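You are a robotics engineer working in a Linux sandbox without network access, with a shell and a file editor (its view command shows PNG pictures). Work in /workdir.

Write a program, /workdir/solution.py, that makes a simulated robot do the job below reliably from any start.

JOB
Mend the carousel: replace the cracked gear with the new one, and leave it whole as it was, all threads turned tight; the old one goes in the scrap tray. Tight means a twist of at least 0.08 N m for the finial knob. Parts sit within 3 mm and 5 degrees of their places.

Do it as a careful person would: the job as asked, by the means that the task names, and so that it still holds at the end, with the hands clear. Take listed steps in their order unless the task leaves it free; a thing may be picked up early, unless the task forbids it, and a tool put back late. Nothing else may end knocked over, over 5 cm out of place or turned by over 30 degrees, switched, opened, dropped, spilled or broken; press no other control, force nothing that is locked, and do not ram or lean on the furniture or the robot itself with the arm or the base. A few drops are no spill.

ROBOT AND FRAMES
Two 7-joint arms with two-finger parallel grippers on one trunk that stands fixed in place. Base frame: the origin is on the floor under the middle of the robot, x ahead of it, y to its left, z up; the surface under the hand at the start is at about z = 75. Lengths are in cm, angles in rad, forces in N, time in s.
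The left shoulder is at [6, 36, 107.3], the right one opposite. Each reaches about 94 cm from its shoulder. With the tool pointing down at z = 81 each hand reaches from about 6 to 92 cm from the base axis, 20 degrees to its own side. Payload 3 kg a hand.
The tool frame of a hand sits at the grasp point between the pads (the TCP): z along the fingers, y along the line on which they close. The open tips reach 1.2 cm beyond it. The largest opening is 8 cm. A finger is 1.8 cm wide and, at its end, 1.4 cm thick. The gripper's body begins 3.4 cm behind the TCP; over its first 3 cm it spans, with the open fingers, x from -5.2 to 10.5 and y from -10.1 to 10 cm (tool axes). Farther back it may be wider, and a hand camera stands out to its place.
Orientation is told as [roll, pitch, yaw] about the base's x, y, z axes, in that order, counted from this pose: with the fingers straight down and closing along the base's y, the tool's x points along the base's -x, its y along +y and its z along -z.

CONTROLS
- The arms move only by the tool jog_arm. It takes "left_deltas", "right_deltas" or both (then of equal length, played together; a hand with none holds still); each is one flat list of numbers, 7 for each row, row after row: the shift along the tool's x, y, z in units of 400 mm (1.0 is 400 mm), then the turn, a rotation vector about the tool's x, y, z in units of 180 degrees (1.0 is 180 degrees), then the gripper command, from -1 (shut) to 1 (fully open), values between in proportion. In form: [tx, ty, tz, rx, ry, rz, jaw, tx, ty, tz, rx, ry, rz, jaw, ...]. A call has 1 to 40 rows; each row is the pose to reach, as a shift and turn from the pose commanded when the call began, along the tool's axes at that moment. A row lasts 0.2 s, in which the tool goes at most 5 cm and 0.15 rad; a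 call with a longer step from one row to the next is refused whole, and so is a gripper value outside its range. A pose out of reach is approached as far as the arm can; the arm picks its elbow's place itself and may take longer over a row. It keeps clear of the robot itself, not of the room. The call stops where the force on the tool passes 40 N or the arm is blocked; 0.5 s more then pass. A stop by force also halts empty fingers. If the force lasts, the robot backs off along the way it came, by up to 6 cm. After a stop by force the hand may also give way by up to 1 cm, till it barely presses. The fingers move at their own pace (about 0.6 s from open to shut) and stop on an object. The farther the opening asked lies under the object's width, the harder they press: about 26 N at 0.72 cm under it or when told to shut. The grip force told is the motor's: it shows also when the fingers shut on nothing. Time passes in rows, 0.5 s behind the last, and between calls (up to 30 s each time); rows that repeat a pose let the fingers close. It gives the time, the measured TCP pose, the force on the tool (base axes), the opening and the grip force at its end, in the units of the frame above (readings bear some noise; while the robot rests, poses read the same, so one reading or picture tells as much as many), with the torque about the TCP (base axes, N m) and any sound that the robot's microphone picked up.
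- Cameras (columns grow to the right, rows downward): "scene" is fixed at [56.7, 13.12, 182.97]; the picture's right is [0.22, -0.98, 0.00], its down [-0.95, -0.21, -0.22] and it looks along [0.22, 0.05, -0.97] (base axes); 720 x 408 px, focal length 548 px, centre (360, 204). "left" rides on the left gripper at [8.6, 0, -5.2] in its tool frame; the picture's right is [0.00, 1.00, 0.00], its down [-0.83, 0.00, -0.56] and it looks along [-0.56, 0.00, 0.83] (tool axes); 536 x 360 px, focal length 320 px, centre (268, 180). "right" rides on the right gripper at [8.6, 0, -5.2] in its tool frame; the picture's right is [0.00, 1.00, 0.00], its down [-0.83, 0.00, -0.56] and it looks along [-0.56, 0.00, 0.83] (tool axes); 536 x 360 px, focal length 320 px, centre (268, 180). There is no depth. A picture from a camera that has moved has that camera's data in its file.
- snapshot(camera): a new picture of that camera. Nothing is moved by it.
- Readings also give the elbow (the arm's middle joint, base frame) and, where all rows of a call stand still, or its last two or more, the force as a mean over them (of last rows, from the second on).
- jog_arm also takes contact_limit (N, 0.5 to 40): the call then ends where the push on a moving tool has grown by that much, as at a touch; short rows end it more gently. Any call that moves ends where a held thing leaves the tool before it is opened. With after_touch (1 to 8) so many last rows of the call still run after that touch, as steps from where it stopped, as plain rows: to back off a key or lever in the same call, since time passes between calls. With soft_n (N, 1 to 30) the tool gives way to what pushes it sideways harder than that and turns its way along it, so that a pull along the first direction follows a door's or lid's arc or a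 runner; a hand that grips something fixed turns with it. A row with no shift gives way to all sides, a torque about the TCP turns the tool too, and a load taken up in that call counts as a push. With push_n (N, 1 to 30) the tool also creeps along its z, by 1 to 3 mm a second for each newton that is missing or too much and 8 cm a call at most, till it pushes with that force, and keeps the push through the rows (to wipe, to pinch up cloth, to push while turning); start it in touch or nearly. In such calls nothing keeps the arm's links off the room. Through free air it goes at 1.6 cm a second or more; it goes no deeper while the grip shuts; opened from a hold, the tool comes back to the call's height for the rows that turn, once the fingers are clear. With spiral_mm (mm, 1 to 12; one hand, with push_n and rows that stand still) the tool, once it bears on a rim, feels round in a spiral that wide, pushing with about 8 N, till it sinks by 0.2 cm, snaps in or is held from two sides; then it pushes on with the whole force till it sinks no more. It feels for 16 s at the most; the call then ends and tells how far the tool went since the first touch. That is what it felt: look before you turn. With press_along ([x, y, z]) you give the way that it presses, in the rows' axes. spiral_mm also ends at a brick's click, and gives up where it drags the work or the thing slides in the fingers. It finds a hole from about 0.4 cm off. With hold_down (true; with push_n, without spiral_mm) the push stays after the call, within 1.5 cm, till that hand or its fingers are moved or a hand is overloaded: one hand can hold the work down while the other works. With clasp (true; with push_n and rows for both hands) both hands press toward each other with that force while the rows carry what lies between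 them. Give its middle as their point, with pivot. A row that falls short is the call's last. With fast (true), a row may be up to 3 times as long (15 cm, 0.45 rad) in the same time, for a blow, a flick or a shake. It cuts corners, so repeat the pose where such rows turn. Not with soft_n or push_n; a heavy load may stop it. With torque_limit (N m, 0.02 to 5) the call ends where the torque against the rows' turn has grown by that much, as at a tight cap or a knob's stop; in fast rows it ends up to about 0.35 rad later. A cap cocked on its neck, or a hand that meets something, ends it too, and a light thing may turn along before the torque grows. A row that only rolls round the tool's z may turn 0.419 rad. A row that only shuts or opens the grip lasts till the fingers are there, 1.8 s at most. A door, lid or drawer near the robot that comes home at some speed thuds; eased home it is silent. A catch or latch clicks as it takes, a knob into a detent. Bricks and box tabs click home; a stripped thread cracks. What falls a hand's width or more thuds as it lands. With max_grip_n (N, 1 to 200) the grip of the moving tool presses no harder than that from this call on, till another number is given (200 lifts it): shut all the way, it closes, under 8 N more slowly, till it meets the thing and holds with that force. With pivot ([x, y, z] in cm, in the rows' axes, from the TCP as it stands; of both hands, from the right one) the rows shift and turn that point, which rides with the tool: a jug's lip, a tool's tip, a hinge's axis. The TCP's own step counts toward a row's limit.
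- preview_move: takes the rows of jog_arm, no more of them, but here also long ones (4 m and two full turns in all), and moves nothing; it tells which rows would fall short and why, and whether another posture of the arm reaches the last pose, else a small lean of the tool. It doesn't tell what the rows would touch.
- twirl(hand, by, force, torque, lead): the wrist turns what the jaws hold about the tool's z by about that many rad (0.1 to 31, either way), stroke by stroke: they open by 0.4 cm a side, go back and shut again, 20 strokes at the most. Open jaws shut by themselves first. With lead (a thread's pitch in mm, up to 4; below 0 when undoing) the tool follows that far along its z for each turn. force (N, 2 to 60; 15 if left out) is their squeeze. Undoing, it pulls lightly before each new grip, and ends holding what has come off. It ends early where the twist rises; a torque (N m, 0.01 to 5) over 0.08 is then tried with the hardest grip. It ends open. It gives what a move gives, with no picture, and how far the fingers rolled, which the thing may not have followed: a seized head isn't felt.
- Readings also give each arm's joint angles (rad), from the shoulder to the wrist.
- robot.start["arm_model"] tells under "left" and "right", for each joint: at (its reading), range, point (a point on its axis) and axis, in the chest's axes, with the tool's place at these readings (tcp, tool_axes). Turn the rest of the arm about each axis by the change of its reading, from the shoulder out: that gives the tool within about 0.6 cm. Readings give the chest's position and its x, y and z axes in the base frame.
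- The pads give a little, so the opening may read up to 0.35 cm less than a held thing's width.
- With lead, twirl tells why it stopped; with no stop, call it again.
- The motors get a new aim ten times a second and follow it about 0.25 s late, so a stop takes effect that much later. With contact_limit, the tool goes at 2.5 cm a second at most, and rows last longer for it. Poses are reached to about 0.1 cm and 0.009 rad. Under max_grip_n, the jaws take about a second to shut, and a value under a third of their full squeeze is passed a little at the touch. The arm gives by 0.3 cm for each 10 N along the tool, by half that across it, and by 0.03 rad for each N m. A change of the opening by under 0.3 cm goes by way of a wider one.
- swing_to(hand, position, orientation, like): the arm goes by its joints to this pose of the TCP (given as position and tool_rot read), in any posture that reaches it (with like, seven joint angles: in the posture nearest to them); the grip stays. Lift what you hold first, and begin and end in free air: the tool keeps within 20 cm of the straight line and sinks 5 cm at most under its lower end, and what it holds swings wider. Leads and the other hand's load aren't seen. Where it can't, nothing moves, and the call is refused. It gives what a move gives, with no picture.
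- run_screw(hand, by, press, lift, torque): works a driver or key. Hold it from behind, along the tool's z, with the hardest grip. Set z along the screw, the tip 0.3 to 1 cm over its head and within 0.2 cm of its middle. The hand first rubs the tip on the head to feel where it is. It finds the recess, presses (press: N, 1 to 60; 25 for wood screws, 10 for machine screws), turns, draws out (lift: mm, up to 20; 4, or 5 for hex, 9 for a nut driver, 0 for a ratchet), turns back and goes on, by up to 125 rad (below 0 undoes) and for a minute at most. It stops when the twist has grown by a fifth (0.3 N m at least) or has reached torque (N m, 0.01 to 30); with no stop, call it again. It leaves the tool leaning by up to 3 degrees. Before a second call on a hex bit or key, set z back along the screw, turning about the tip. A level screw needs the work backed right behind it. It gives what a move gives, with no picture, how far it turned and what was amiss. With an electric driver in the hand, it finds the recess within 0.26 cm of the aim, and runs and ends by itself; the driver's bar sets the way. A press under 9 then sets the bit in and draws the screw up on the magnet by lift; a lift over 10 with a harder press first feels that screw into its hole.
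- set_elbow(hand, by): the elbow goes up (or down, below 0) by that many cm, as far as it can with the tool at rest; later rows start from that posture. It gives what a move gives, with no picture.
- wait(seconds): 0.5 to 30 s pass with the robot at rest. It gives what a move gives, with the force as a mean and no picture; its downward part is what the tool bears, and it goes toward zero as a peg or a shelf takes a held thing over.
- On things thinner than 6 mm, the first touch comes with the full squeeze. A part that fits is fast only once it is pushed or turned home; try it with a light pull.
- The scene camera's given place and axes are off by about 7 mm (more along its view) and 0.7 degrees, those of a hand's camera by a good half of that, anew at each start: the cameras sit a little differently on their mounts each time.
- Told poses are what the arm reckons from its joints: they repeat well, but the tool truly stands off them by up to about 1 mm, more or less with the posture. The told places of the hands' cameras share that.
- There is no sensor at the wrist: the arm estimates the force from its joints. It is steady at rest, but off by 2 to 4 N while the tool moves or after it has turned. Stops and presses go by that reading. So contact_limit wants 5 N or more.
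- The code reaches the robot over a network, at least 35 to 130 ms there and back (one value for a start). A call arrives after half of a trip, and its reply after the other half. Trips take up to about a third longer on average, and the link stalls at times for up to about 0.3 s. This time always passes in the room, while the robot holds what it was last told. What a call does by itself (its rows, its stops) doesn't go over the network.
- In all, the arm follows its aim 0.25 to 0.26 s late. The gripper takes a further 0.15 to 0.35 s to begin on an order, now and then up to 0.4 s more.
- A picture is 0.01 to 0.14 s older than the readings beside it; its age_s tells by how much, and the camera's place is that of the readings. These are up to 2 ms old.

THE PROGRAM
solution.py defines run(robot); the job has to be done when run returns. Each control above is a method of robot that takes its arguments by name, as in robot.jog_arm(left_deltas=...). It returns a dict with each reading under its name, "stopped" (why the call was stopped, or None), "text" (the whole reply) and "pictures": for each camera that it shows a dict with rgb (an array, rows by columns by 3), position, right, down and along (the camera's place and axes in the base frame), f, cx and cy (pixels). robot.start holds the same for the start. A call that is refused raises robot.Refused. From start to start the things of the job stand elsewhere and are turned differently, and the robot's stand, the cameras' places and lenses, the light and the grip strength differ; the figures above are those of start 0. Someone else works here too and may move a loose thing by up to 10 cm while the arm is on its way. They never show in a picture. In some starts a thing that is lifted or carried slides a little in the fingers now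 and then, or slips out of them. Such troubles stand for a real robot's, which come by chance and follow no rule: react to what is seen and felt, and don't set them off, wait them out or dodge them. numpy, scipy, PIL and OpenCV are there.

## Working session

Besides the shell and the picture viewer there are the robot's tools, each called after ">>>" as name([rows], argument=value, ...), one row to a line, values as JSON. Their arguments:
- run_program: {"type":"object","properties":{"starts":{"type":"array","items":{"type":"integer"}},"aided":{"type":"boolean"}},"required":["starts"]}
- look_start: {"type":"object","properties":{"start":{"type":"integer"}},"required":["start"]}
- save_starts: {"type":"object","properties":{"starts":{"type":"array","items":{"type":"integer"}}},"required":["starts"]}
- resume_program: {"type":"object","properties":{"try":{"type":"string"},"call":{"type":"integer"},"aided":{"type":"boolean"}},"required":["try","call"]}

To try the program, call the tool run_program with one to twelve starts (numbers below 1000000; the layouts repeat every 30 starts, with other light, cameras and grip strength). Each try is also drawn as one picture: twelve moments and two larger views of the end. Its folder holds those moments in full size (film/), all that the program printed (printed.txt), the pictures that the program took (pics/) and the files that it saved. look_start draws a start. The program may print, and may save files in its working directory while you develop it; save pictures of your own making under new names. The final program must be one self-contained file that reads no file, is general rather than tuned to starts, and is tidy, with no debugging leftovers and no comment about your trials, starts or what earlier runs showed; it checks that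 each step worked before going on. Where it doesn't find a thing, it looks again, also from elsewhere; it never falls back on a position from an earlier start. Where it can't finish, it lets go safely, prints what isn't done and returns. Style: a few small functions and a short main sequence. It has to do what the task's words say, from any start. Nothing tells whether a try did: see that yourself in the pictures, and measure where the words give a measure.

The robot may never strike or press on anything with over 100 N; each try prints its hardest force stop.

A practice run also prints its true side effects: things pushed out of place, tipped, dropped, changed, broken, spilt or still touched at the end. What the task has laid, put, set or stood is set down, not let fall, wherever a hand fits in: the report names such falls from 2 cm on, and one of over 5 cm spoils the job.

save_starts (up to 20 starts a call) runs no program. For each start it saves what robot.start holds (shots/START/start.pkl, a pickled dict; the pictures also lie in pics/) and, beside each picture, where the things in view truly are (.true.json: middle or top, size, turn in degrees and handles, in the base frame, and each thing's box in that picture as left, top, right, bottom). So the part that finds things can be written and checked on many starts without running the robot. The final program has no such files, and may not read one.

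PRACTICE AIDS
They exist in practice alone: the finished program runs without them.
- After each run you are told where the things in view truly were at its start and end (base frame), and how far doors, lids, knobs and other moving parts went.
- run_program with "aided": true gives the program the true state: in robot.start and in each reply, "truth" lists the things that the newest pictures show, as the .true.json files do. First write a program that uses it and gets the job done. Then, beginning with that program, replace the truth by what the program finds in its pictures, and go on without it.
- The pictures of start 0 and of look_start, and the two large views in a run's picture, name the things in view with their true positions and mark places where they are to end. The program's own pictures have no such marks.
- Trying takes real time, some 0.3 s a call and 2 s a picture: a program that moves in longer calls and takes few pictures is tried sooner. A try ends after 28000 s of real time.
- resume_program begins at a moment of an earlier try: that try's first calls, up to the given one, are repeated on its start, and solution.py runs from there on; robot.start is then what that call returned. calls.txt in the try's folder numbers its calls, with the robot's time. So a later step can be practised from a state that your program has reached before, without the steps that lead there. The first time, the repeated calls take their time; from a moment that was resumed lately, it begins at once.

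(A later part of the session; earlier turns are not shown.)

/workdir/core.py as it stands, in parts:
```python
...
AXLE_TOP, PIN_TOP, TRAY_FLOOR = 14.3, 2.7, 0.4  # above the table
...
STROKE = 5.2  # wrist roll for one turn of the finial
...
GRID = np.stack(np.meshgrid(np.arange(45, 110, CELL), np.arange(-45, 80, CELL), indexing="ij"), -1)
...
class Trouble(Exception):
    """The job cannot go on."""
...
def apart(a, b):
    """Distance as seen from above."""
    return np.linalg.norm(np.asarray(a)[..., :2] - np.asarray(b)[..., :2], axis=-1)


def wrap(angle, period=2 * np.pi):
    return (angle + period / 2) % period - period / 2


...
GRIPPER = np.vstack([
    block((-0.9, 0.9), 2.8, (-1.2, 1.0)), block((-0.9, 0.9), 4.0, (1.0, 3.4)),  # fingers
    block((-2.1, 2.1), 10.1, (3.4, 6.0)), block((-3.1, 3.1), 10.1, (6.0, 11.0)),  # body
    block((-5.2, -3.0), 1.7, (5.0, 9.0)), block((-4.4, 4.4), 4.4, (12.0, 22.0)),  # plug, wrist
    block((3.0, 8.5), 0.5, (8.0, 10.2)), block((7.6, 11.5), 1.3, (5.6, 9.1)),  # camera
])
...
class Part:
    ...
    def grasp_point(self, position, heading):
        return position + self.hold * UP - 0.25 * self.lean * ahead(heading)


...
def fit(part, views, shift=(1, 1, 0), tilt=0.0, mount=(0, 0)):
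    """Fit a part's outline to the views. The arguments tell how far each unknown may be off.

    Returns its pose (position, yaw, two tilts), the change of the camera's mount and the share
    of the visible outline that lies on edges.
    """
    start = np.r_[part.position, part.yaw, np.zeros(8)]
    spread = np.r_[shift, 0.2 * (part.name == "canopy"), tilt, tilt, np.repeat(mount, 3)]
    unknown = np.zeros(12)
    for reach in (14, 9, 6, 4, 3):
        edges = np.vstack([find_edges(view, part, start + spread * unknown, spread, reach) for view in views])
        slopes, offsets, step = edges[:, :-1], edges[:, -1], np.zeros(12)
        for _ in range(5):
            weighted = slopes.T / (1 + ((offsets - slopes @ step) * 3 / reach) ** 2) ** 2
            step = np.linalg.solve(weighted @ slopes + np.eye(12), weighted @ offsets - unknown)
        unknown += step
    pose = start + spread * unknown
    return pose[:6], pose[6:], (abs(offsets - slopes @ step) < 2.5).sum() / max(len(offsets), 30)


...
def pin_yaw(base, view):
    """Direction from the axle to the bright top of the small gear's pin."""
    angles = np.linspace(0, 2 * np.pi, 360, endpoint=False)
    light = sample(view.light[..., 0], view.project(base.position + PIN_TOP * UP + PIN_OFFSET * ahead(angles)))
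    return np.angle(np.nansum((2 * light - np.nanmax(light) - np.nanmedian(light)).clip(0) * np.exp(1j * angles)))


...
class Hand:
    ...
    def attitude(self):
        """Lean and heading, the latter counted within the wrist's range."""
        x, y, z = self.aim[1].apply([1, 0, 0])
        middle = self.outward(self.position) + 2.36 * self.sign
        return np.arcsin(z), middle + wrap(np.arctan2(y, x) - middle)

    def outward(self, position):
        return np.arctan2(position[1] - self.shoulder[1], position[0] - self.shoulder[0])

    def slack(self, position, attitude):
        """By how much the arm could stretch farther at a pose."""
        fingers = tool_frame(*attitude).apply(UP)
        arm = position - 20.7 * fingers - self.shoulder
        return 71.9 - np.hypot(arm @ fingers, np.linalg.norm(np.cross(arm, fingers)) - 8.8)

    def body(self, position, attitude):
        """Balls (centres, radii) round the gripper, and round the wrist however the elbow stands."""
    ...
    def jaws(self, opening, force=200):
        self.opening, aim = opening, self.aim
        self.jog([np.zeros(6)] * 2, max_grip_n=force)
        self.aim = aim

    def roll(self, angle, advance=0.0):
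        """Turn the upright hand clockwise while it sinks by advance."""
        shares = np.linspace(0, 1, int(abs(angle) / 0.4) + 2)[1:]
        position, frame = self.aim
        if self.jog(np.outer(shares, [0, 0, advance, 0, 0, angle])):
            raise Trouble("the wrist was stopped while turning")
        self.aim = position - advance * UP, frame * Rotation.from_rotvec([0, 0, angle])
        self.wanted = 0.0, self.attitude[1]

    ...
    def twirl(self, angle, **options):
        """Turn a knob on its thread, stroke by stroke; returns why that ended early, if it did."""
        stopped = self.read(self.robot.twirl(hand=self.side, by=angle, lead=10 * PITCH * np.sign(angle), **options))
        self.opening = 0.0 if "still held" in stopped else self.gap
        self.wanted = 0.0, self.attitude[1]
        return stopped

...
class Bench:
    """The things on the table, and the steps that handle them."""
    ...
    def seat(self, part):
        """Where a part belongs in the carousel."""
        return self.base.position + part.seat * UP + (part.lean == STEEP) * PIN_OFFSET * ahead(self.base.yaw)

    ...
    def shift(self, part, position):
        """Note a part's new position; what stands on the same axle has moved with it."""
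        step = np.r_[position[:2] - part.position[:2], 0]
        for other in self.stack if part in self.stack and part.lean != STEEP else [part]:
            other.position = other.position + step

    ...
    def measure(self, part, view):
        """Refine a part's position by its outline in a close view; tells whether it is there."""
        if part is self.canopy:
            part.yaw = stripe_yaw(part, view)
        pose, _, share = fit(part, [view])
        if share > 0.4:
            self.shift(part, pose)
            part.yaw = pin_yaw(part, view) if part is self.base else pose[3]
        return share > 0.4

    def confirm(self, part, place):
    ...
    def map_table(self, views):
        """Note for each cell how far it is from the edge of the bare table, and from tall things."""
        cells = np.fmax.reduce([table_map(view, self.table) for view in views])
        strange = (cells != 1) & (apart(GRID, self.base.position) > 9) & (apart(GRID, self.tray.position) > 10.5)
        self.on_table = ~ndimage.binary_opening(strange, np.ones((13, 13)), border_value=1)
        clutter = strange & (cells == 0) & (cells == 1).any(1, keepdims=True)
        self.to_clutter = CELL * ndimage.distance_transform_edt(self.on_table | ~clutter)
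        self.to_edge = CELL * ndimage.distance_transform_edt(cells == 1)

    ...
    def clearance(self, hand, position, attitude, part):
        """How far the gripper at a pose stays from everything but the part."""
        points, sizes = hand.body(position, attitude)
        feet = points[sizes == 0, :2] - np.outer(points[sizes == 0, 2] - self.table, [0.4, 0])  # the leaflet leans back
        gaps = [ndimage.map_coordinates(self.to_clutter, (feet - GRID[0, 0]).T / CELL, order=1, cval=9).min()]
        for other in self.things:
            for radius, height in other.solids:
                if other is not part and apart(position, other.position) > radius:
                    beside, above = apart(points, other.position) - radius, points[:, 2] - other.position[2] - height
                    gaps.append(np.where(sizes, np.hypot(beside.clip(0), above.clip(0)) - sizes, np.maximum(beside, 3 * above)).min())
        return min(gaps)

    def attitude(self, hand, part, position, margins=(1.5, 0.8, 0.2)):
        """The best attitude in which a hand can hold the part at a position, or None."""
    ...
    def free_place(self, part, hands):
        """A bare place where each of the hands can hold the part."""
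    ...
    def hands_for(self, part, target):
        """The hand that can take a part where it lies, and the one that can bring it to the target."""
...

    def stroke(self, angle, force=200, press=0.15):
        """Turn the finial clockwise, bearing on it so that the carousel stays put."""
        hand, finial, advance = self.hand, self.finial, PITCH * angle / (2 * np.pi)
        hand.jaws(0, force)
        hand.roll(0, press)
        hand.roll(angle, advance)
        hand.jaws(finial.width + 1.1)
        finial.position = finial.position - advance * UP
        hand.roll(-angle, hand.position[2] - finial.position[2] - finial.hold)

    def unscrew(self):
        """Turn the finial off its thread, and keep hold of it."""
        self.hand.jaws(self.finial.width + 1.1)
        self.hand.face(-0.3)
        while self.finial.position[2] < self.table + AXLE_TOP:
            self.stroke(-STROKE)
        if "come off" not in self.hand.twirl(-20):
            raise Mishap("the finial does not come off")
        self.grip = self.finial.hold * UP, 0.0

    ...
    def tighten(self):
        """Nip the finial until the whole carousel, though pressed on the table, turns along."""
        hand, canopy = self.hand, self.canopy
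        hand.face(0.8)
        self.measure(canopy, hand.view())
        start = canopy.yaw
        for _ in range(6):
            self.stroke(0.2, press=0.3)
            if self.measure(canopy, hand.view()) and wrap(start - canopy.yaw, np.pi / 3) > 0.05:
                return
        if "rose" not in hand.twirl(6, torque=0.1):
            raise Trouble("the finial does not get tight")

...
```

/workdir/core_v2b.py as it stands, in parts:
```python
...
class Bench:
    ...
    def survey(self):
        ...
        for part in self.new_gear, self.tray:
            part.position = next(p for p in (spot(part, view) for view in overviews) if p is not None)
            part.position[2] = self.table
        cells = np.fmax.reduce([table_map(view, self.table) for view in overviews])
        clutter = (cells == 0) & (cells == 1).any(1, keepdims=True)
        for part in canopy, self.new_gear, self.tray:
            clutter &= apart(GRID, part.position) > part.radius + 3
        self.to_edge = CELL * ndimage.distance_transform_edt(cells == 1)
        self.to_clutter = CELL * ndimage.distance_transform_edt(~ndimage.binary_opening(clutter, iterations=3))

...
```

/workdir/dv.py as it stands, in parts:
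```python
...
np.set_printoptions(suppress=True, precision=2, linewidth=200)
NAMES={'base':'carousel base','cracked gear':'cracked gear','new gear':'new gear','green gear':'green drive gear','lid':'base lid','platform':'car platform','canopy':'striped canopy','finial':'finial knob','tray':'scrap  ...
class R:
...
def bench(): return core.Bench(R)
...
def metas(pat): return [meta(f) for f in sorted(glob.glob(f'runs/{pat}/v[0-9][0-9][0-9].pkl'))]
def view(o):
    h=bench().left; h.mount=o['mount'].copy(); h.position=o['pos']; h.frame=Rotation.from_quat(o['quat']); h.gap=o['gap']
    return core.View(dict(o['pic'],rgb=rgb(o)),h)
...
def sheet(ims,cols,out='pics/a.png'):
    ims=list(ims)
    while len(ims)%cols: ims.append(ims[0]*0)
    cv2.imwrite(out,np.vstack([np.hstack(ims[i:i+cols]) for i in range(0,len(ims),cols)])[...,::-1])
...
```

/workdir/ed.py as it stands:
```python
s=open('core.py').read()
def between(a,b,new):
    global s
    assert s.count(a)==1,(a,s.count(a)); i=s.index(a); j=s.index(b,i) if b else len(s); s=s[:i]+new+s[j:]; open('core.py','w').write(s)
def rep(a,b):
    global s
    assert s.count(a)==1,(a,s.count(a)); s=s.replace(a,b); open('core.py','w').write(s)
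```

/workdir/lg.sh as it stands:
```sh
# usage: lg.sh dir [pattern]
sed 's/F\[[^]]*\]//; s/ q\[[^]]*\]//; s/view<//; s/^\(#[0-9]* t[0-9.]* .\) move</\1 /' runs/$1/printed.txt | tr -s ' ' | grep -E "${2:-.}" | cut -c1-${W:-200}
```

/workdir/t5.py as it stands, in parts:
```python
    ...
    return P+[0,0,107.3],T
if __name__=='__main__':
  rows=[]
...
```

```bash
cd /workdir && cat > t7.py <<'E'
# offline planning check
from dv import *
import time
def setup(d):
    ms=metas(d[5:])[:4]; vs=[view(o) for o in ms]; b=bench()
    T={}
    for o in ms: T.update(o['truth'])
    c=np.array(T['carousel base']['centre'][:2])
    for p in b.stack: p.position=np.r_[c,75+p.seat]
    b.base.yaw=np.radians(T['carousel base']['yaw']-45); b.old_gear.position=b.seat(b.old_gear)
    b.new_gear.position=np.r_[T['new gear']['centre'][:2],75]; b.tray.position=np.r_[T['scrap tray']['centre'][:2],75]
    b.map_table(vs)
    return b
def A(b,h,p,pos):
    for m in (1.5,.8,.3):
        a=b.attitude(h,p,pos,[m])
        if a: return f"{np.degrees(a[1]-h.outward(pos)):.0f}"+('' if m==1.5 else f'/{m}')
    return 'NONE'
if __name__=='__main__':
  for d in sorted(sum((glob.glob('runs/'+a) for a in sys.argv[1:]),[])):
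    b=setup(d); out=[]; t0=time.time(); L,Rr=b.left,b.right
    try:
        for p in b.finial,b.canopy,b.platform,b.lid,b.drive:
            a=A(b,L,p,p.position); b.stack.remove(p); p.position=b.free_place(p,[L]); out.append(f"{p.name[:3]} {a}>{p.position[0]:.0f},{p.position[1]:.0f}@{A(b,L,p,p.position)}")
        g=b.old_gear; out.append(f"old {A(b,L,g,g.position)} tray {A(b,L,g,b.tray.position)} R{A(b,Rr,g,b.tray.position)} new {A(b,L,b.new_gear,b.new_gear.position)} R{A(b,Rr,b.new_gear,b.new_gear.position)}")
        out.append(f"relay {b.free_place(g,[L,Rr])[:2]}")
    except Trouble as e: out.append(str(e))
    print(d[5:].replace('start',''),' '.join(out),'%.0fs'%(time.time()-t0))
E
python3 - <<'E'
from t7 import *
b=setup('runs/029_start1'); o=metas('029_start1')[-1]
for p in b.things: p.position,p.yaw=o['things'][p.name]
g=b.old_gear; L=b.left
for d in range(-100,101,10):
    h=wrap(b.base.yaw+np.pi)+np.radians(d); pt=g.grasp_point(g.position,h); a=(g.lean,h)
    allt=b.things; r=[]
    for t in allt:
        b.things=[t]; r.append(round(b.clearance(L,pt,a,g),1))
    b.things=allt
    print(d,round(np.degrees(h)),'slack %.1f'%L.slack(pt,a),dict(zip([t.name[:4] for t in allt],map(float,r))))
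E
grep -A1 "^[0-9]" tab.txt | grep "carousel base" | awk '{print NR-1, $3,$4,$9}' | tr '\n' ';'
```

```text
-100 -49 slack 7.3 {'base': -0.3, 'crac': 0.0, 'gree': 0.0, 'lid': 0.0, 'plat': 0.0, 'cano': 0.0, 'fini': 0.0, 'new ': 0.0, 'tray': 0.0}
-90 -39 slack 8.0 {'base': -0.2, 'crac': 0.4, 'gree': 0.4, 'lid': 0.4, 'plat': 0.4, 'cano': 0.4, 'fini': 0.4, 'new ': 0.4, 'tray': 0.4}
-80 -29 slack 8.5 {'base': -0.2, 'crac': 0.0, 'gree': 0.0, 'lid': 0.0, 'plat': 0.0, 'cano': 0.0, 'fini': 0.0, 'new ': 0.0, 'tray': 0.0}
-70 -19 slack 8.7 {'base': -0.0, 'crac': 0.0, 'gree': 0.0, 'lid': 0.0, 'plat': 0.0, 'cano': 0.0, 'fini': 0.0, 'new ': 0.0, 'tray': 0.0}
-60 -9 slack 8.8 {'base': -0.1, 'crac': 0.0, 'gree': 0.0, 'lid': 0.0, 'plat': 0.0, 'cano': 0.0, 'fini': 0.0, 'new ': 0.0, 'tray': 0.0}
-50 1 slack 8.6 {'base': 0.0, 'crac': 0.0, 'gree': 0.0, 'lid': 0.0, 'plat': 0.0, 'cano': 0.0, 'fini': 0.0, 'new ': 0.0, 'tray': 0.0}
-40 11 slack 8.2 {'base': 0.0, 'crac': 0.0, 'gree': 0.0, 'lid': 0.0, 'plat': 0.0, 'cano': 0.0, 'fini': 0.0, 'new ': 0.0, 'tray': 0.0}
-30 21 slack 7.6 {'base': -0.1, 'crac': 0.0, 'gree': 0.0, 'lid': 0.0, 'plat': 0.0, 'cano': 0.0, 'fini': 0.0, 'new ': 0.0, 'tray': 0.0}
-20 31 slack 6.8 {'base': -0.0, 'crac': 0.0, 'gree': 0.0, 'lid': 0.0, 'plat': 0.0, 'cano': 0.0, 'fini': 0.0, 'new ': 0.0, 'tray': 0.0}
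-10 41 slack 5.7 {'base': -0.3, 'crac': 0.0, 'gree': 0.0, 'lid': 0.0, 'plat': 0.0, 'cano': 0.0, 'fini': 0.0, 'new ': 0.0, 'tray': 0.0}
0 51 slack 4.4 {'base': -0.2, 'crac': 0.1, 'gree': 0.1, 'lid': 0.1, 'plat': 0.1, 'cano': 0.1, 'fini': 0.1, 'new ': 0.1, 'tray': 0.1}
10 61 slack 2.9 {'base': -0.3, 'crac': 1.4, 'gree': 1.4, 'lid': 1.4, 'plat': 1.4, 'cano': 1.4, 'fini': 1.4, 'new ': 1.4, 'tray': 1.4}
20 71 slack 1.2 {'base': -0.0, 'crac': 3.4, 'gree': 3.4, 'lid': 3.4, 'plat': 3.4, 'cano': 3.4, 'fini': 3.4, 'new ': 3.4, 'tray': 3.4}
30 81 slack -0.5 {'base': -0.1, 'crac': 4.4, 'gree': 4.4, 'lid': 4.4, 'plat': 4.4, 'cano': 4.4, 'fini': 4.4, 'new ': 4.4, 'tray': 4.4}
40 91 slack -2.3 {'base': 0.2, 'crac': 4.8, 'gree': 4.8, 'lid': 4.8, 'plat': 4.8, 'cano': 4.8, 'fini': 4.8, 'new ': 4.8, 'tray': 4.8}
50 101 slack -4.0 {'base': 0.2, 'crac': 5.5, 'gree': 5.5, 'lid': 5.5, 'plat': 5.5, 'cano': 5.5, 'fini': 5.5, 'new ': 5.5, 'tray': 5.5}
60 111 slack -5.6 {'base': -0.1, 'crac': 6.4, 'gree': 6.4, 'lid': 6.4, 'plat': 6.4, 'cano': 6.4, 'fini': 6.4, 'new ': 6.4, 'tray': 6.4}
70 121 slack -7.0 {'base': -0.0, 'crac': 7.7, 'gree': 7.7, 'lid': 7.7, 'plat': 7.7, 'cano': 7.7, 'fini': 7.7, 'new ': 7.7, 'tray': 5.8}
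80 131 slack -8.3 {'base': -0.2, 'crac': 7.6, 'gree': 7.6, 'lid': 7.6, 'plat': 7.6, 'cano': 7.6, 'fini': 7.6, 'new ': 7.6, 'tray': 5.8}
90 141 slack -9.3 {'base': -0.2, 'crac': 7.8, 'gree': 7.8, 'lid': 7.8, 'plat': 7.8, 'cano': 7.8, 'fini': 7.8, 'new ': 7.8, 'tray': 5.8}
100 151 slack -10.0 {'base': -0.3, 'crac': 8.2, 'gree': 8.2, 'lid': 8.2, 'plat': 8.2, 'cano': 8.2, 'fini': 8.2, 'new ': 8.2, 'tray': 5.8}
0 [75.5, 21.3, -57.0;1 [84.8, 22.1, -122.0;2 [69.0, 5.4, -135.0;3 [78.9, 9.5, -71.0;4 [83.5, 19.8, -138.0;5 [78.7, 18.8, -96.0;6 [80.0, 13.8, -66.0;7 [74.7, 20.0, -97.0;8 [75.4, 0.6, -152.0;9 [68.8, 16.8, -126.0;10 [77.0, 12.3, -82.0;11 [71.6, 21.9, -59.0;12 [80.9, 28.7, -67.0;13 [80.9, 10.0, -101.0;14 [74.8, 20.9, -48.0;15 [77.6, 28.7, -20.0;16 [81.1, 23.4, -67.0;17 [73.7, 7.8, -111.0;18 [70.1, 17.9, -54.0;19 [79.5, 7.9, -109.0;20 [71.5, 17.0, -67.0;21 [74.2, 14.7, -81.0;22 [78.7, 16.2, -57.0;23 [80.1, 19.9, 180.0;24 [81.0, 11.3, -129.0;25 [75.0, 15.1, -130.0;26 [79.1, 10.1, -57.0;27 [67.9, 26.0, -43.0;28 [71.7, 12.5, -88.0;29 [76.3, 10.9, -40.0;
```

```bash
cd /workdir && python3 - <<'E'
from t7 import *
b=setup('runs/029_start1'); ms=metas('029_start1'); o=ms[-1]
def show(b):
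    im=np.dstack([(b.to_clutter==0)*255,(b.to_edge>0)*160,b.on_table*120]).astype(np.uint8)[::-1,::-1]
    return cv2.resize(im,None,fx=2.144,fy=2.77,interpolation=cv2.INTER_NEAREST)[:360,:536]
a=show(b); b.map_table([view(m) for m in ms[:4]+ms[5:6]]); c=show(b)
sheet([a,c,rgb(ms[0]),rgb(ms[5])],2)
for p in b.things: p.position,p.yaw=o['things'][p.name]
g=b.old_gear; L=b.left
print(g.position,b.base.position,np.degrees(b.base.yaw))
for d in (30,45,60,75,90):
    h=wrap(b.base.yaw+np.pi)+np.radians(d); pt=g.grasp_point(g.position,h); pts,sz=L.body(pt,(g.lean,h)); pts=pts[sz==0]
    gap=np.maximum(apart(pts,b.base.position)-.3,3*(pts[:,2]-89.3)); print(d,gap.min(),GRIPPER[gap.argmin()])
E
```

```text
[83.49 19.44 75.94] [85.2  21.52 74.94] -129.46102235948126
30 -0.14595136754550014 [ 7.6   1.3  -8.52]
45 0.37187047468347617 [ 7.6   1.3  -8.52]
60 -0.11011885821720024 [0.9  2.18 1.2 ]
75 -0.10799951460234797 [0.9 2.8 0.1]
90 -0.18034444747904144 [-0.3   2.8   0.65]
```

View /workdir/pics/a.png

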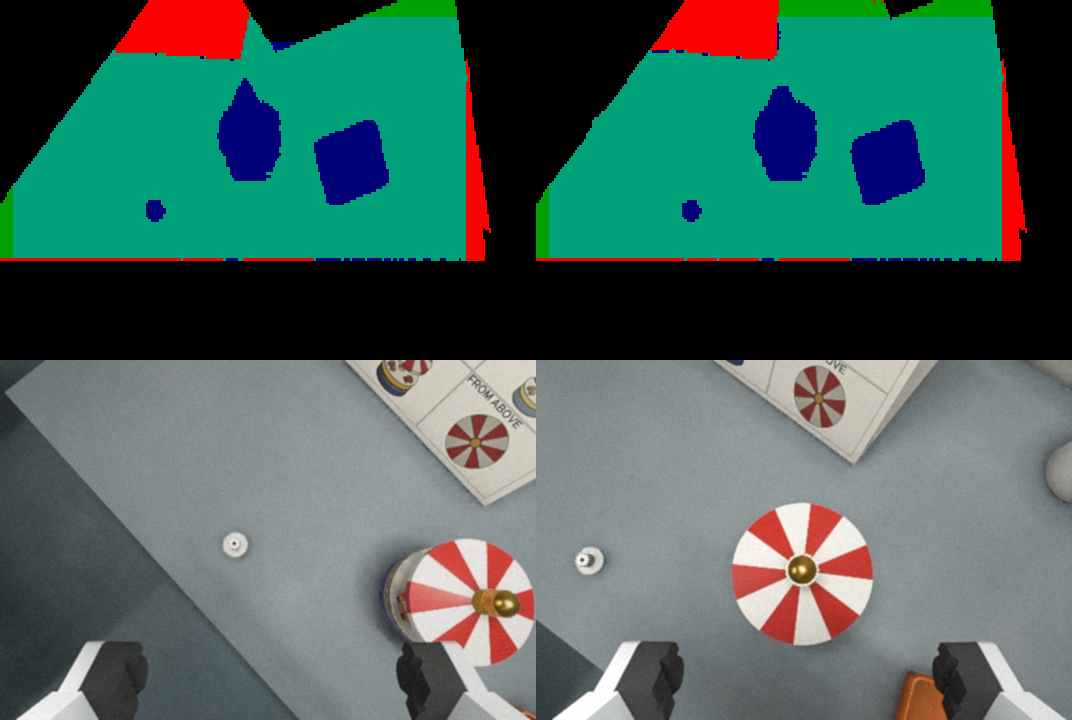

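```bash
cd /workdir && python3 - <<'E'
from ed import *
rep("distance_transform_edt(self.on_table | ~clutter)","distance_transform_edt(~ndimage.binary_opening(clutter, iterations=3))")
rep('''        for other in self.things:
            for radius, height in other.solids:
                if other is not part and apart(position, other.position) > radius:
                    beside, above = apart(points, other.position) - radius, points[:, 2] - other.position[2] - height
                    gaps.append(np.where(sizes, np.hypot(beside.clip(0), above.clip(0)) - sizes, np.maximum(beside, 3 * above)).min())
''','''        for other in self.things:
            if other is not part and apart(position, other.position) > other.radius:
                for radius, height in other.solids:
                    beside, above = apart(points, other.position) - radius, points[:, 2] - other.position[2] - height
                    to_balls = np.hypot(beside.clip(0), above.clip(0)) - sizes
                    gaps.append(np.where(sizes, to_balls, np.maximum(beside, 3 * above)).min())
''')
rep('''        if share > 0.4:
            self.shift(part, pose)
            part.yaw = pin_yaw(part, view) if part is self.base else pose[3]
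        return share > 0.4
''','''        if share < 0.45:
            return False
        self.shift(part, pose)
        part.yaw = pin_yaw(part, view) if part is self.base else pose[3]
        return True
''')
rep("shares = np.linspace(0, 1, int(abs(angle) / 0.4) + 2)[1:]","shares = np.linspace(0, 1, int(max(abs(angle) / 0.4, abs(advance) / 0.1)) + 2)[1:]")
rep("hand.roll(-angle, hand.position[2] - finial.position[2] - finial.hold)","hand.roll(-angle, hand.aim[0][2] - finial.position[2] - finial.hold)")
E
for d in 029_start1 029_start2 029_start5 029_start8; do echo $d; grep -E "^#(5[0-9]|6[01]) " runs/$d/printed.txt | sed 's/ q\[.*//; s/<unscrew.*p\[/ p[/; s/<handle.*p\[/ p[/' | tr -s ' '; done
cat > dev_exp.py <<'E'
def _st(h,tag):
    o=h.robot.r.snapshot(camera='left'); T={t['name']:t for t in o['truth'] if 'centre' in t}; b=T['carousel base']; f=T['finial knob']
    print('EXP',tag,'base',b['centre'][:2],b['yaw'],'tilt',b['tilt'],'f',round(wrap(f['yaw']-b['yaw'],360)),'hand',h.position)
def _tz(h):
    o=h.robot.r.wait(seconds=0.6); return np.r_[o['left_ft_force'],o['left_ft_torque'][2]*100]
def _nip(h,ang,press,force=200):
    a=_tz(h); h.jaws(0,force); h.roll(0,press); b=_tz(h); h.roll(ang); c=_tz(h); h.jaws(3.4); d=_tz(h); h.roll(-ang,-press)
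    _st(h,f'nip {ang} {press} open{a} held{b} turned{c} opened{d}')
def _run(robot):
    b=Bench(robot); h=b.hand; h.opening=3.4; h.wanted=0.,h.attitude[1]
    _st(h,'start')
    for a,f,p in ((-.2,200,.15),(-.2,200,.3),(-.2,200,.5),(-.2,200,.7),(-.2,200,.7),(-.2,200,.3),(-5.2,12,.3),(-5.2,12,.3)): _nip(h,a,p,f)
E
cat core.py dev.py dev_exp.py > solution.py
```

```text
029_start1
#50 t74.0 l move<grasp p[84.77 21.93 89.95] F[ 0. 0.1 -1.4] gap 3.85 g0.2
#51 t75.4 l jaws<grasp p[84.75 21.98 89.97] F[-3. 1. -0.8] gap 2.33 g40.7
#52 t76.7 l jaws p[84.78 21.89 89.97] F[-0.8 0.1 -0.9] gap 3.43 g0.0
#53 t77.9 l roll<face p[84.75 21.9 90.04] F[-0.7 0.3 -2.1] gap 3.43 g0.0
#54 t79.2 l jaws<stroke p[84.8 21.98 90. ] F[ 0.4 2.4 -2.1] gap 2.3 g40.9
#55 t80.0 l roll<stroke p[84.82 22.02 89.99] F[ 0.4 1.5 -0.6] gap 2.3 g40.6
#56 t83.3 l roll<stroke p[84.8 21.72 90.1 ] F[-6.7 0. 4.3] gap 2.3 g40.9
#57 t85.1 l jaws<stroke p[84.8 21.7 90.1] F[-6.5 2.2 0.9] gap 3.4 g0.1
#58 t88.5 l roll<stroke p[84.81 21.94 89.91] F[-1.1 -0.1 -1.3] gap 3.4 g0.0
#59 t90.0 l jaws<stroke p[84.78 21.85 89.89] F[-2.5 -2.9 -1. ] gap 2.34 g40.8
#60 t90.8 l roll<stroke p[84.75 21.85 89.88] F[-1.6 -2.9 0. ] gap 2.34 g40.9
#61 t94.3 l roll<stroke p[84.81 22.11 89.96] F[-4.7 5.9 1.7] gap 2.34 g41.1
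029_start2
#50 t72.6 l move<grasp p[68.84 5.28 90.02] F[ 0.8 -0.5 -0.2] gap 3.77 g0.1
#51 t74.1 l jaws<grasp p[68.84 5.32 90.01] F[ 0.4 1.1 -0.1] gap 2.31 g27.8
#52 t75.3 l jaws p[68.84 5.28 90.03] F[ 0.9 -0.6 -0.4] gap 3.43 g0.0
#53 t76.6 l roll<face p[68.85 5.3 90. ] F[1.1 0.1 0.3] gap 3.43 g0.1
#54 t78.0 l jaws<stroke p[68.91 5.37 90.06] F[3.3 1.8 0.8] gap 2.31 g28.4
#55 t78.8 l roll<stroke p[68.92 5.36 90.06] F[3.1 2.2 2.2] gap 2.31 g28.2
#56 t82.2 l roll<stroke p[68.81 5.15 90.12] F[-3.4 -0.9 4.3] gap 2.31 g28.4
#57 t83.6 l jaws<stroke p[68.91 5.28 89.98] F[-2.3 0.6 1.7] gap 3.41 g0.0
#58 t87.0 l roll<stroke p[68.86 5.25 90.26] F[-0.5 0.8 0.7] gap 3.41 g0.0
#59 t88.4 l jaws<stroke p[68.85 5.24 90.24] F[-1.7 -0.9 0.9] gap 2.34 g28.5
#60 t89.3 l roll<stroke p[68.84 5.23 90.23] F[-2.3 0.1 4. ] gap 2.34 g27.7
#61 t92.7 l roll<stroke p[68.9 5.22 90.29] F[-2.1 -3.9 4.6] gap 2.34 g27.6
029_start5
#50 t72.4 l move<grasp p[78.63 18.73 89.94] F[-0.7 -2.4 -0.5] gap 3.81 g0.0
#51 t73.8 l jaws<grasp p[78.65 18.71 89.95] F[ 0.6 -2.6 -1.4] gap 2.3 g26.9
#52 t75.0 l jaws p[78.6 18.78 89.97] F[-0.3 -0.9 1.2] gap 3.39 g0.1
#53 t76.2 l roll<face p[78.59 18.78 89.96] F[-1.9 -0.5 -0.9] gap 3.39 g0.1
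#54 t77.6 l jaws<stroke p[78.66 18.73 89.98] F[-1.4 -0.1 0. ] gap 2.34 g27.1
#55 t78.4 l roll<stroke p[78.66 18.73 89.98] F[-1.9 0.7 2. ] gap 2.34 g26.9
#56 t81.8 l roll<stroke p[78.65 18.8 89.99] F[ -0.9 -10.6 0.5] gap 2.37 g26.9
#57 t83.2 l jaws<stroke p[78.64 18.78 89.88] F[-2.6 -8.7 -3.5] gap 3.46 g0.2
#58 t86.6 l roll<stroke p[78.59 18.72 90.17] F[-0.9 -2.2 0.1] gap 3.46 g0.0
#59 t88.0 l jaws<stroke p[78.62 18.76 90.26] F[ 0.7 -1.3 2.3] gap 2.32 g27.2
#60 t88.8 l roll<stroke p[78.62 18.76 90.26] F[-0.6 -1. 4.5] gap 2.32 g27.1
#61 t92.3 l roll<stroke p[78.67 18.78 90.3 ] F[-4.4 -8.3 5. ] gap 2.32 g27.5
029_start8
#50 t71.2 l move<grasp p[75.36 0.6 90. ] F[-0.3 0.8 0.2] gap 3.86 g0.0
#51 t72.6 l jaws<grasp p[75.35 0.64 89.98] F[-1.2 2.4 0.1] gap 2.3 g44.0
#52 t74.0 l jaws p[75.35 0.64 89.97] F[-0.1 0.8 -0.5] gap 3.4 g0.1
#53 t75.1 l roll<face p[75.37 0.61 90. ] F[-0.1 0.2 -1.7] gap 3.4 g0.0
#54 t76.4 l jaws<stroke p[75.37 0.63 89.97] F[-0.6 0.1 -1.2] gap 2.34 g44.1
#55 t77.2 l roll<stroke p[75.37 0.63 89.97] F[-0.3 0.3 0.6] gap 2.34 g44.1
#56 t80.5 l roll<stroke p[75.37 0.54 90.07] F[ 0.2 -0.2 2.3] gap 2.34 g44.2
#57 t81.7 l jaws<stroke p[75.35 0.58 89.94] F[-1.5 1. -1.3] gap 3.44 g0.0
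#58 t85.0 l roll<stroke p[75.34 0.65 90.09] F[-1. 0.5 -1.3] gap 3.44 g0.1
#59 t86.3 l jaws<stroke p[75.34 0.6 90.09] F[ 0.4 0.4 -1.1] gap 2.3 g44.0
#60 t87.1 l roll<stroke p[75.34 0.6 90.09] F[-1. 1.1 2.2] gap 2.3 g44.1
#61 t90.4 l roll<stroke p[75.38 0.59 90.17] F[-3. 0.9 3.5] gap 2.3 g44.2
```

>>> resume_program(try="029_start1", call=53, aided=true)

```text
start 1: the program ran to its end; ended at 179 s after 81 calls; force stops 0; side effects: none; picture: runs/030_start1/film.png
truly, at the start (base frame, cm): carousel base middle [84.8, 22.1, 82.2], turned -122.0 degrees; base lid middle [84.8, 22.1, 78.6], turned -122.0 degrees; car platform middle [84.8, 22.1, 82.8], turned -122.0 degrees; striped canopy middle [84.8, 22.1, 86.5], turned -122.0 degrees; new gear middle [71.6, 44.0, 75.9], turned -139.0 degrees; finial knob middle [84.8, 22.1, 89.8], turned -122.0 degrees; scrap tray top [80.1, -1.4, 75.4], turned -72.0 degrees
truly, at the end (base frame, cm): carousel base middle [84.8, 21.9, 82.2], turned -118.0 degrees; base lid middle [84.8, 21.9, 78.6], turned -118.0 degrees; car platform middle [84.8, 22.0, 82.8], turned -118.0 degrees; striped canopy middle [84.8, 22.0, 86.5], turned -118.0 degrees; new gear middle [71.6, 44.0, 75.9], turned -139.0 degrees; finial knob middle [84.8, 21.9, 90.0], turned 174.0 degrees; scrap tray top [80.1, -1.4, 75.4], turned -72.0 degrees; scrap tray middle [80.1, -1.4, 76.5], turned -72.0 degrees; leaflet middle [110.4, 45.1, 88.3], turned -93.0 degrees; mug middle [115.5, 0.0, 79.7], turned -50.0 degrees
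```

```bash
cd /workdir; grep -E "EXP|REFUS|Error" runs/030*/printed.txt
```

```text
EXP start base [84.8, 22.1] -122.0 tilt 0 f 0 hand [84.74 21.91 90.04]
EXP nip -0.2 0.15 open[-0.7  0.4 -2.  -4. ] held[0.9 1.3 0.4 2. ] turned[ -1.8   0.5   1.5 -20. ] opened[-0.8  0.4 -1.6 -8. ] base [84.7, 22.0] -119.0 tilt 0 f 8 hand [84.77 22.   89.99]
EXP nip -0.2 0.3 open[-0.6  0.1 -0.6 -2. ] held[-2.6 -1.   3.4  2. ] turned[ -0.7  -1.6   3.8 -11. ] opened[-0.4 -0.1 -0.8 -5. ] base [84.8, 21.9] -118.0 tilt 0 f 19 hand [84.81 21.88 89.99]
EXP nip -0.2 0.5 open[-0.8 -0.1 -1.4  9. ] held[-2.5 -2.4  6.1  9. ] turned[-3.1 -2.   5.9  5. ] opened[-0.1 -0.4 -1.3  5. ] base [84.8, 21.9] -118.0 tilt 0 f 30 hand [84.79 21.95 89.99]
EXP nip -0.2 0.7 open[-0.7 -0.3 -2.5 -9. ] held[ -4.5  -0.7   8.1 -16. ] turned[-6.  -0.8  9.4 -2. ] opened[-1.5 -0.4 -0.8 -2. ] base [84.8, 21.9] -118.0 tilt 0 f 41 hand [84.83 21.93 90.  ]
EXP nip -0.2 0.7 open[-0.7 -1.3 -0.8 -1. ] held[-5.3 -1.1  9.6  2. ] turned[ -5.1  -1.6   9.3 -12. ] opened[  0.1   0.2  -1.3 -11. ] base [84.8, 21.9] -118.0 tilt 0 f 52 hand [84.79 21.89 90.01]
EXP nip -0.2 0.3 open[-1.5  0.4 -1.2  1. ] held[-4.   0.1  3.5  5. ] turned[-2.5 -2.4  2.6 -4. ] opened[ -0.5  -0.8  -1.7 -10. ] base [84.8, 21.9] -118.0 tilt 0 f 64 hand [84.82 21.94 89.99]
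EXP nip -5.2 0.3 open[  0.1  -0.2  -0.9 -19. ] held[ -2.   -0.4   3.7 -17. ] turned[ -7.7   2.1   6.  -14. ] opened[ -5.1   2.1   2.  -18. ] base [84.8, 21.9] -118.0 tilt 0 f -2 hand [84.8  21.95 89.96]
EXP nip -5.2 0.3 open[ 0.2  0.8 -1.4 11. ] held[-2.1  0.4  2.9 12. ] turned[ -5.    0.    4.5 -21. ] opened[ -6.    3.1   1.3 -22. ] base [84.8, 21.9] -118.0 tilt 0 f -68 hand [84.76 21.95 89.94]
```

```bash
cd /workdir && python3 - <<'E'
from ed import *
rep("def stroke(self, angle, force=200, press=0.15):","def stroke(self, angle, force=12):")
rep("hand.roll(0, press)","hand.roll(0, 0.3)")
rep('''        while self.finial.position[2] < self.table + AXLE_TOP:
            self.stroke(-STROKE)
''','''        self.stroke(-0.5, force=200)
        for _ in range(7):
            self.stroke(-STROKE)
''')
rep('''        for _ in range(5):
            self.stroke(STROKE, force=12)
        if "rose" not in hand.twirl(30, torque=0.05, force=12):
''','''        for _ in range(6):
            self.stroke(STROKE)
        if not any("rose" in hand.twirl(8, torque=0.05) for _ in range(3)):
''')
rep('''        for _ in range(6):
            self.stroke(0.2, press=0.3)
''','''        for _ in range(8):
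            self.stroke(0.25, force=200)
''')
E
python3 t7.py '025_*' & python3 t7.py '026_start1*' 026_start23 '024_start15' '024_start2?'; wait; W=200 bash lg.sh 029_start2 | grep -B8 -A14 "fingers are empty"
```

```text
024_15 fin 45>69,55@45 can 45>78,60@0 pla 45>71,-5@45 lid 45>70,14@45 gre 45>70,42@75 old 78 tray 45 RNONE new NONE RNONE relay [ 76. -14.] 1s
024_27 fin 45>64,55@45 can 45>70,42@105 pla 45>82,34@7 lid 45>82,49@45 gre 45>70,53@30 old 59 tray 45 R-45 new NONE RNONE relay [66.  -0.5] 0s
024_29 fin 90>64,55@45 can 68>73,35@38 pla 75>70,49@45 lid 68>84,54@45 gre 68>64,41@45 old 72 tray 45 R-45 new NONE RNONE relay [68.  -0.5] 7s
026_12 fin 45>64,55@45 can NONE>70,40@30 pla 45/0.3>78,51@45 lid 45/0.3>70,62@38 gre 38/0.8>66,50@53 old NONE tray 38 R-45 new NONE RNONE relay [70.   3.5] 1s
026_14 fin 45>69,55@45 can 45>72,38@75 pla 45>85,33@22 lid 45>82,47@52 gre 45>70,48@45 old 57 tray 45 R-45 new NONE RNONE relay [71.   6.5] 1s
026_19 fin 45>68,48@112 can 45>71,23@38 pla 45>86,23@45 lid 45>70,37@45 gre 45>80,35@38 old 93 tray 45 R-45 new NONE RNONE there is no room for the cracked gear 8s
026_23 fin 45>68,55@38 can 45>70,41@45 pla 45>84,47@-22 lid 45>70,7@45 gre 45>69,30@45 old 11 tray 45 R-45 new NONE RNONE relay [79.   2.5] 0s
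025_0 fin 45>69,55@45 can 45>78,50@38 pla 45>90,31@22 lid 45>70,6@45 gre 45>88,43@-7 old 47 tray 22/0.8 R-45 new NONE RNONE relay [69.  -5.5] 15s
025_1 fin 45/0.3>69,55@45 can 45>71,32@45 pla 45>84,40@82 lid 45>70,15@45 gre 45>80,57@-22 old 69 tray 45 R-45 new NONE RNONE relay [69. -6.] 8s
025_2 fin 45>64,55@38 can 45>70,22@68 pla 45>79,34@45 lid 45>65,36@45 gre 45>79,17@30 old 72 tray 38 R-45 new NONE RNONE relay [ 64.5 -27. ] 1s
025_3 fin 45>68,51@30 can 45>70,24@30 pla 45>73,38@45 lid 45>70,-4@45 gre 45>82,24@53 old 41 tray NONE R-45 new 60 RNONE relay [80.  -3.5] 1s
025_4 fin 45/0.8>64,54@45 can 45>70,32@45 pla 45>68,18@45 lid 45>70,46@45 gre 45>78,42@38 old 54 tray 45 R-45 new NONE RNONE relay [74.5  6. ] 1s
025_5 fin 45>68,55@45 can 45>70,45@30 pla 45>85,44@-22 lid 45>70,6@45 gre 45>74,55@97 old 99 tray 8/0.8 R-22 new NONE RNONE relay [72. -4.] 7s
025_6 fin 45>64,55@45 can 45>66,43@38 pla 45>82,42@-22 lid 45>66,6@45 gre 45>69,22@45 old 43 tray 38 R-45 new NONE RNONE relay [66. -5.] 10s
025_7 fin 45>69,52@105 can 45>71,36@75 pla 45>85,32@22 lid 45>82,46@22 gre 45>70,47@45 old 98 tray 45 R-22 new 45 R-22 relay [69.   5.5] 1s
025_8 fin 45>64,52@105 can 45>66,19@45 pla 45>78,28@30 lid 45>66,36@45 gre 45>64,-8@45 old 55 tray NONE R-45 new NONE RNONE relay [64.  9.] 1s
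025_9 fin 45>64,54@105 can 45>72,33@53 pla 45>83,42@45 lid 45>70,47@45 gre 45>81,25@7 old 72 tray NONE R7 new NONE RNONE relay [68.   2.5] 1s
#245 t479.4 l travel<grasp<handle p[79.36 16.25 93.5 ] gap 3.22 g0.1 
#246 t481.4 l grasp<handle<rebuild p[79.27 16.22 81.01] gap 3.22 g0.0 
#248 snap grasp<handle<rebuild green gear true [79.6, 16.4] foot 75.0 y-121 t0 | base true [68.9, 5.1] foot 75.0 y-119 t0
 fit green gear [79.55 16.32 75.03] d [0.03 0.04 0. ] ang [0. 0. 0.] share 0.99 err [-0.05 -0.08]
#249 t485.5 l grasp<handle<rebuild p[79.36 16.36 77.7 ] gap 3.22 g0.0 
#250 t486.9 l jaws<grasp<handle<rebuild p[79.36 16.35 77.72] gap 1.72 g28.2 
#251 t490.2 l level<carry<put_on p[79.36 16.34 95.46] gap 1.72 g28.0 
#252 t492.3 l travel<carry<put_on p[68.71 4.99 95.46] gap 0.0 g21.0 ['heard: thud']
Trying again: the fingers are empty.
#253 t493.7 l jaws<recover<handle<rebuild p[68.69 4.94 95.48] gap 3.2 g0.1 
#254 t494.9 l travel<look<recover p[64.93 3.67 93.67] gap 8.01 g0.0 
#256 snap look<recover<handle green gear true [84.5, 21.7] foot 75.0 y-118 t0 | base true [68.9, 5.1] foot 75.0 y-119 t0
 fit green gear [68.08 4.65 77.18] d [-0.8 -0.33 0. ] ang [0. 0. 0.] share 0.25 err [-16.42 -17.05]
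#257 t497.2 l travel<look<confirm p[65.02 3.64 93.54] gap 8.01 g0.0 
#259 snap look<confirm<locate base true [68.9, 5.1] foot 75.0 y-119 t0 | base true [68.9, 5.1] foot 75.0 y-119 t0
 sight base [[69.0, 5.0]] max 0.95
 fit base [68.87 5.02 75.03] d [-0.13 0.02 0. ] ang [-168. 0. 0.] share 1.00 err [-0.03 -0.08]
#260 t499.5 l travel<look<confirm p[64.86 3.58 93.59] gap 8.01 g0.0 
#262 snap look<confirm<locate green gear true [84.5, 21.7] foot 75.0 y-118 t0 | base true [68.9, 5.1] foot 75.0 y-119 t0
 sight green gear [[83.5, 21.0]] max 0.71
#263 t502.5 l travel<look<locate p[ 64.89 3.66 108.03] gap 8.01 g0.1 
#265 snap look<locate<handle green gear true [84.5, 21.7] foot 75.0 y-118 t0 | base true [68.9, 5.1] foot 75.0 y-119 t0
 sight green gear [[84.5, 21.5]] max 1.15
```

```bash
cd /workdir && python3 - <<'E'
from ed import *
rep("clutter = strange & (cells == 0)","clutter = ~self.on_table & (cells == 0)")
E
python3 t7.py '025_*' & python3 t7.py '026_start1*' 026_start23 '024_start15' '024_start2?'; wait; cat > t17.py <<'E'
from t7 import *
ims=[]
for d in sorted(sum((glob.glob('runs/'+a) for a in sys.argv[1:]),[])):
    b=setup(d)
    im=np.dstack([(b.to_clutter==0)*255,(b.to_edge>0)*160,b.on_table*120]).astype(np.uint8)[::-1,::-1].copy()
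    cv2.putText(im,d[5:],(3,125),0,.4,(255,255,0),1); ims.append(im)
sheet(ims,5)
E
python3 t17.py '025_*' '026_start1*' 026_start23 '024_start15' '024_start2?'
```

```text
025_0 fin 45>69,55@45 can 45>82,38@45 pla 45>78,52@45 lid 45>90,26@0 gre 45>73,42@60 old 47 tray 22/0.8 R-45 new 45 RNONE relay [70.   1.5] 0s
025_1 fin 45/0.3>69,55@45 can 45>71,32@45 pla 45>83,40@45 lid 45>70,15@45 gre 45>74,52@45 old 69 tray 45 R-45 new 45 RNONE relay [69. -6.] 0s
025_2 fin 45>64,55@38 can 45>70,22@68 pla 45>79,34@45 lid 45>65,36@45 gre 45>79,17@30 old 72 tray 38 R-45 new -15/0.8 R0/0.8 relay [ 64.5 -27. ] 1s
025_3 fin 45>68,51@30 can 45>70,24@30 pla 45>73,38@45 lid 45>70,-4@45 gre 45>82,24@53 old 41 tray NONE R-45 new 60 RNONE relay [80.  -3.5] 0s
025_4 fin 45/0.8>64,54@45 can 45>70,32@45 pla 45>68,18@45 lid 45>70,46@45 gre 45>78,40@82 old 54 tray 45 R-45 new 45 RNONE relay [74.5  6. ] 0s
025_5 fin 45>68,55@45 can 45>70,44@45 pla 45>84,36@45 lid 45>83,50@45 gre 45>70,10@45 old 99 tray 8/0.8 R-22 new 45 RNONE relay [72.  0.] 0s
025_6 fin 45>64,55@45 can 45>82,30@-15 pla 45>72,42@45 lid 45>66,6@45 gre 45>69,22@45 old 43 tray 38 R-45 new 45 RNONE relay [66.5 -4. ] 0s
025_7 fin 45>69,52@105 can 45>71,36@75 pla 45>85,32@22 lid 45>82,46@22 gre 45>70,47@45 old 98 tray 45 R-22 new 45 R-22 relay [69.   5.5] 0s
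025_8 fin 45>64,52@105 can 45>66,19@45 pla 45>78,26@45 lid 45>66,33@45 gre 45>64,-8@45 old 55 tray NONE R-45 new 38 R-15/0.8 relay [64.  9.] 0s
025_9 fin 45>64,54@105 can 45>72,33@53 pla 45>83,42@45 lid 45>70,47@45 gre 45>81,25@7 old 72 tray NONE R-45 new 45 R-45 relay [68.   2.5] 1s
024_15 fin 45>69,55@45 can 45>78,58@45 pla 45>71,-5@45 lid 45>70,14@45 gre 45>69,41@82 old 78 tray 45 RNONE new 45 RNONE relay [ 76. -14.] 0s
024_27 fin 45>64,55@45 can 45>70,42@105 pla 45>82,34@7 lid 45>82,49@45 gre 45>70,53@30 old 59 tray 45 R-45 new 45 RNONE relay [66.  -0.5] 0s
024_29 fin 45>64,55@45 can 45>74,28@75 pla 45>66,40@45 lid 45>82,40@45 gre 45>64,4@45 old 72 tray 45 R-45 new 45 R-45 relay [68.  -0.5] 0s
026_12 fin 45>64,55@45 can 45>70,40@30 pla 45>78,51@45 lid 45>70,62@38 gre 45>66,50@53 old 31 tray 38 R-45 new 45 R-45 relay [70.   3.5] 0s
026_14 fin 45>69,55@45 can 45>72,38@75 pla 45>85,33@22 lid 45>82,47@52 gre 45>70,48@45 old 57 tray 45 R-45 new 60/0.3 RNONE relay [71.   6.5] 0s
026_19 fin 45>68,48@112 can 45>71,23@38 pla 45>86,23@45 lid 45>70,37@45 gre 45>80,35@38 old 93 tray 45 R-45 new NONE R-22 there is no room for the cracked gear 4s
026_23 fin 45>68,55@38 can 45>70,41@45 pla 45>84,47@45 lid 45>70,7@45 gre 45>69,30@45 old 11 tray 45 R-45 new 60 RNONE relay [79.   2.5] 0s
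```

View /workdir/pics/a.png

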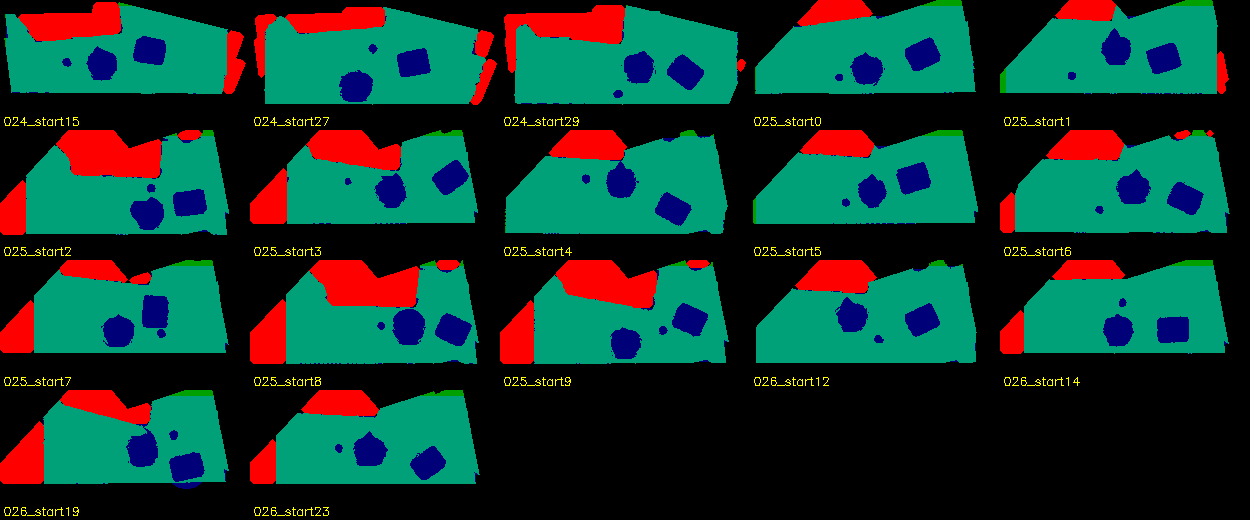

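```bash
cd /workdir && python3 - <<'E'
from ed import *
between("    def free_place(self, part, hands):","    def hands_for(",'''    def free_place(self, part, hands):
        """A bare place where each of the hands can hold the part."""
        handy = (72, 0) if self.right in hands else (50, 50) if part is self.finial else (70, self.base.position[1] + 12)
        for margin in 1.5, 0.6:
            room = self.to_edge > max(part.radius, 4) + margin
            for other in self.things:
                if other is not part:
                    spacing = margin * (2.7 if other in (self.base, self.new_gear) else 1.4)
                    room &= apart(GRID, other.position) > part.radius + other.radius + spacing
            places = np.c_[GRID[room], np.full(room.sum(), self.table)]
            for place in places[np.argsort(apart(places, handy))][::3]:
                if all(self.attitude(hand, part, place, [margin]) for hand in hands):
                    return place
        raise Trouble(f"there is no room for the {part.name}")

''')
E
python3 t7.py '026_start19'; cat core.py dev.py > solution.py
```

```text
026_19 fin 45>68,48@30 can 45>71,23@38 pla 45>86,23@45 lid 45>73,37@45 gre 45>82,34@7 old 93 tray 45 R-45 new NONE R-22 relay [70.  -0.5] 5s
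```

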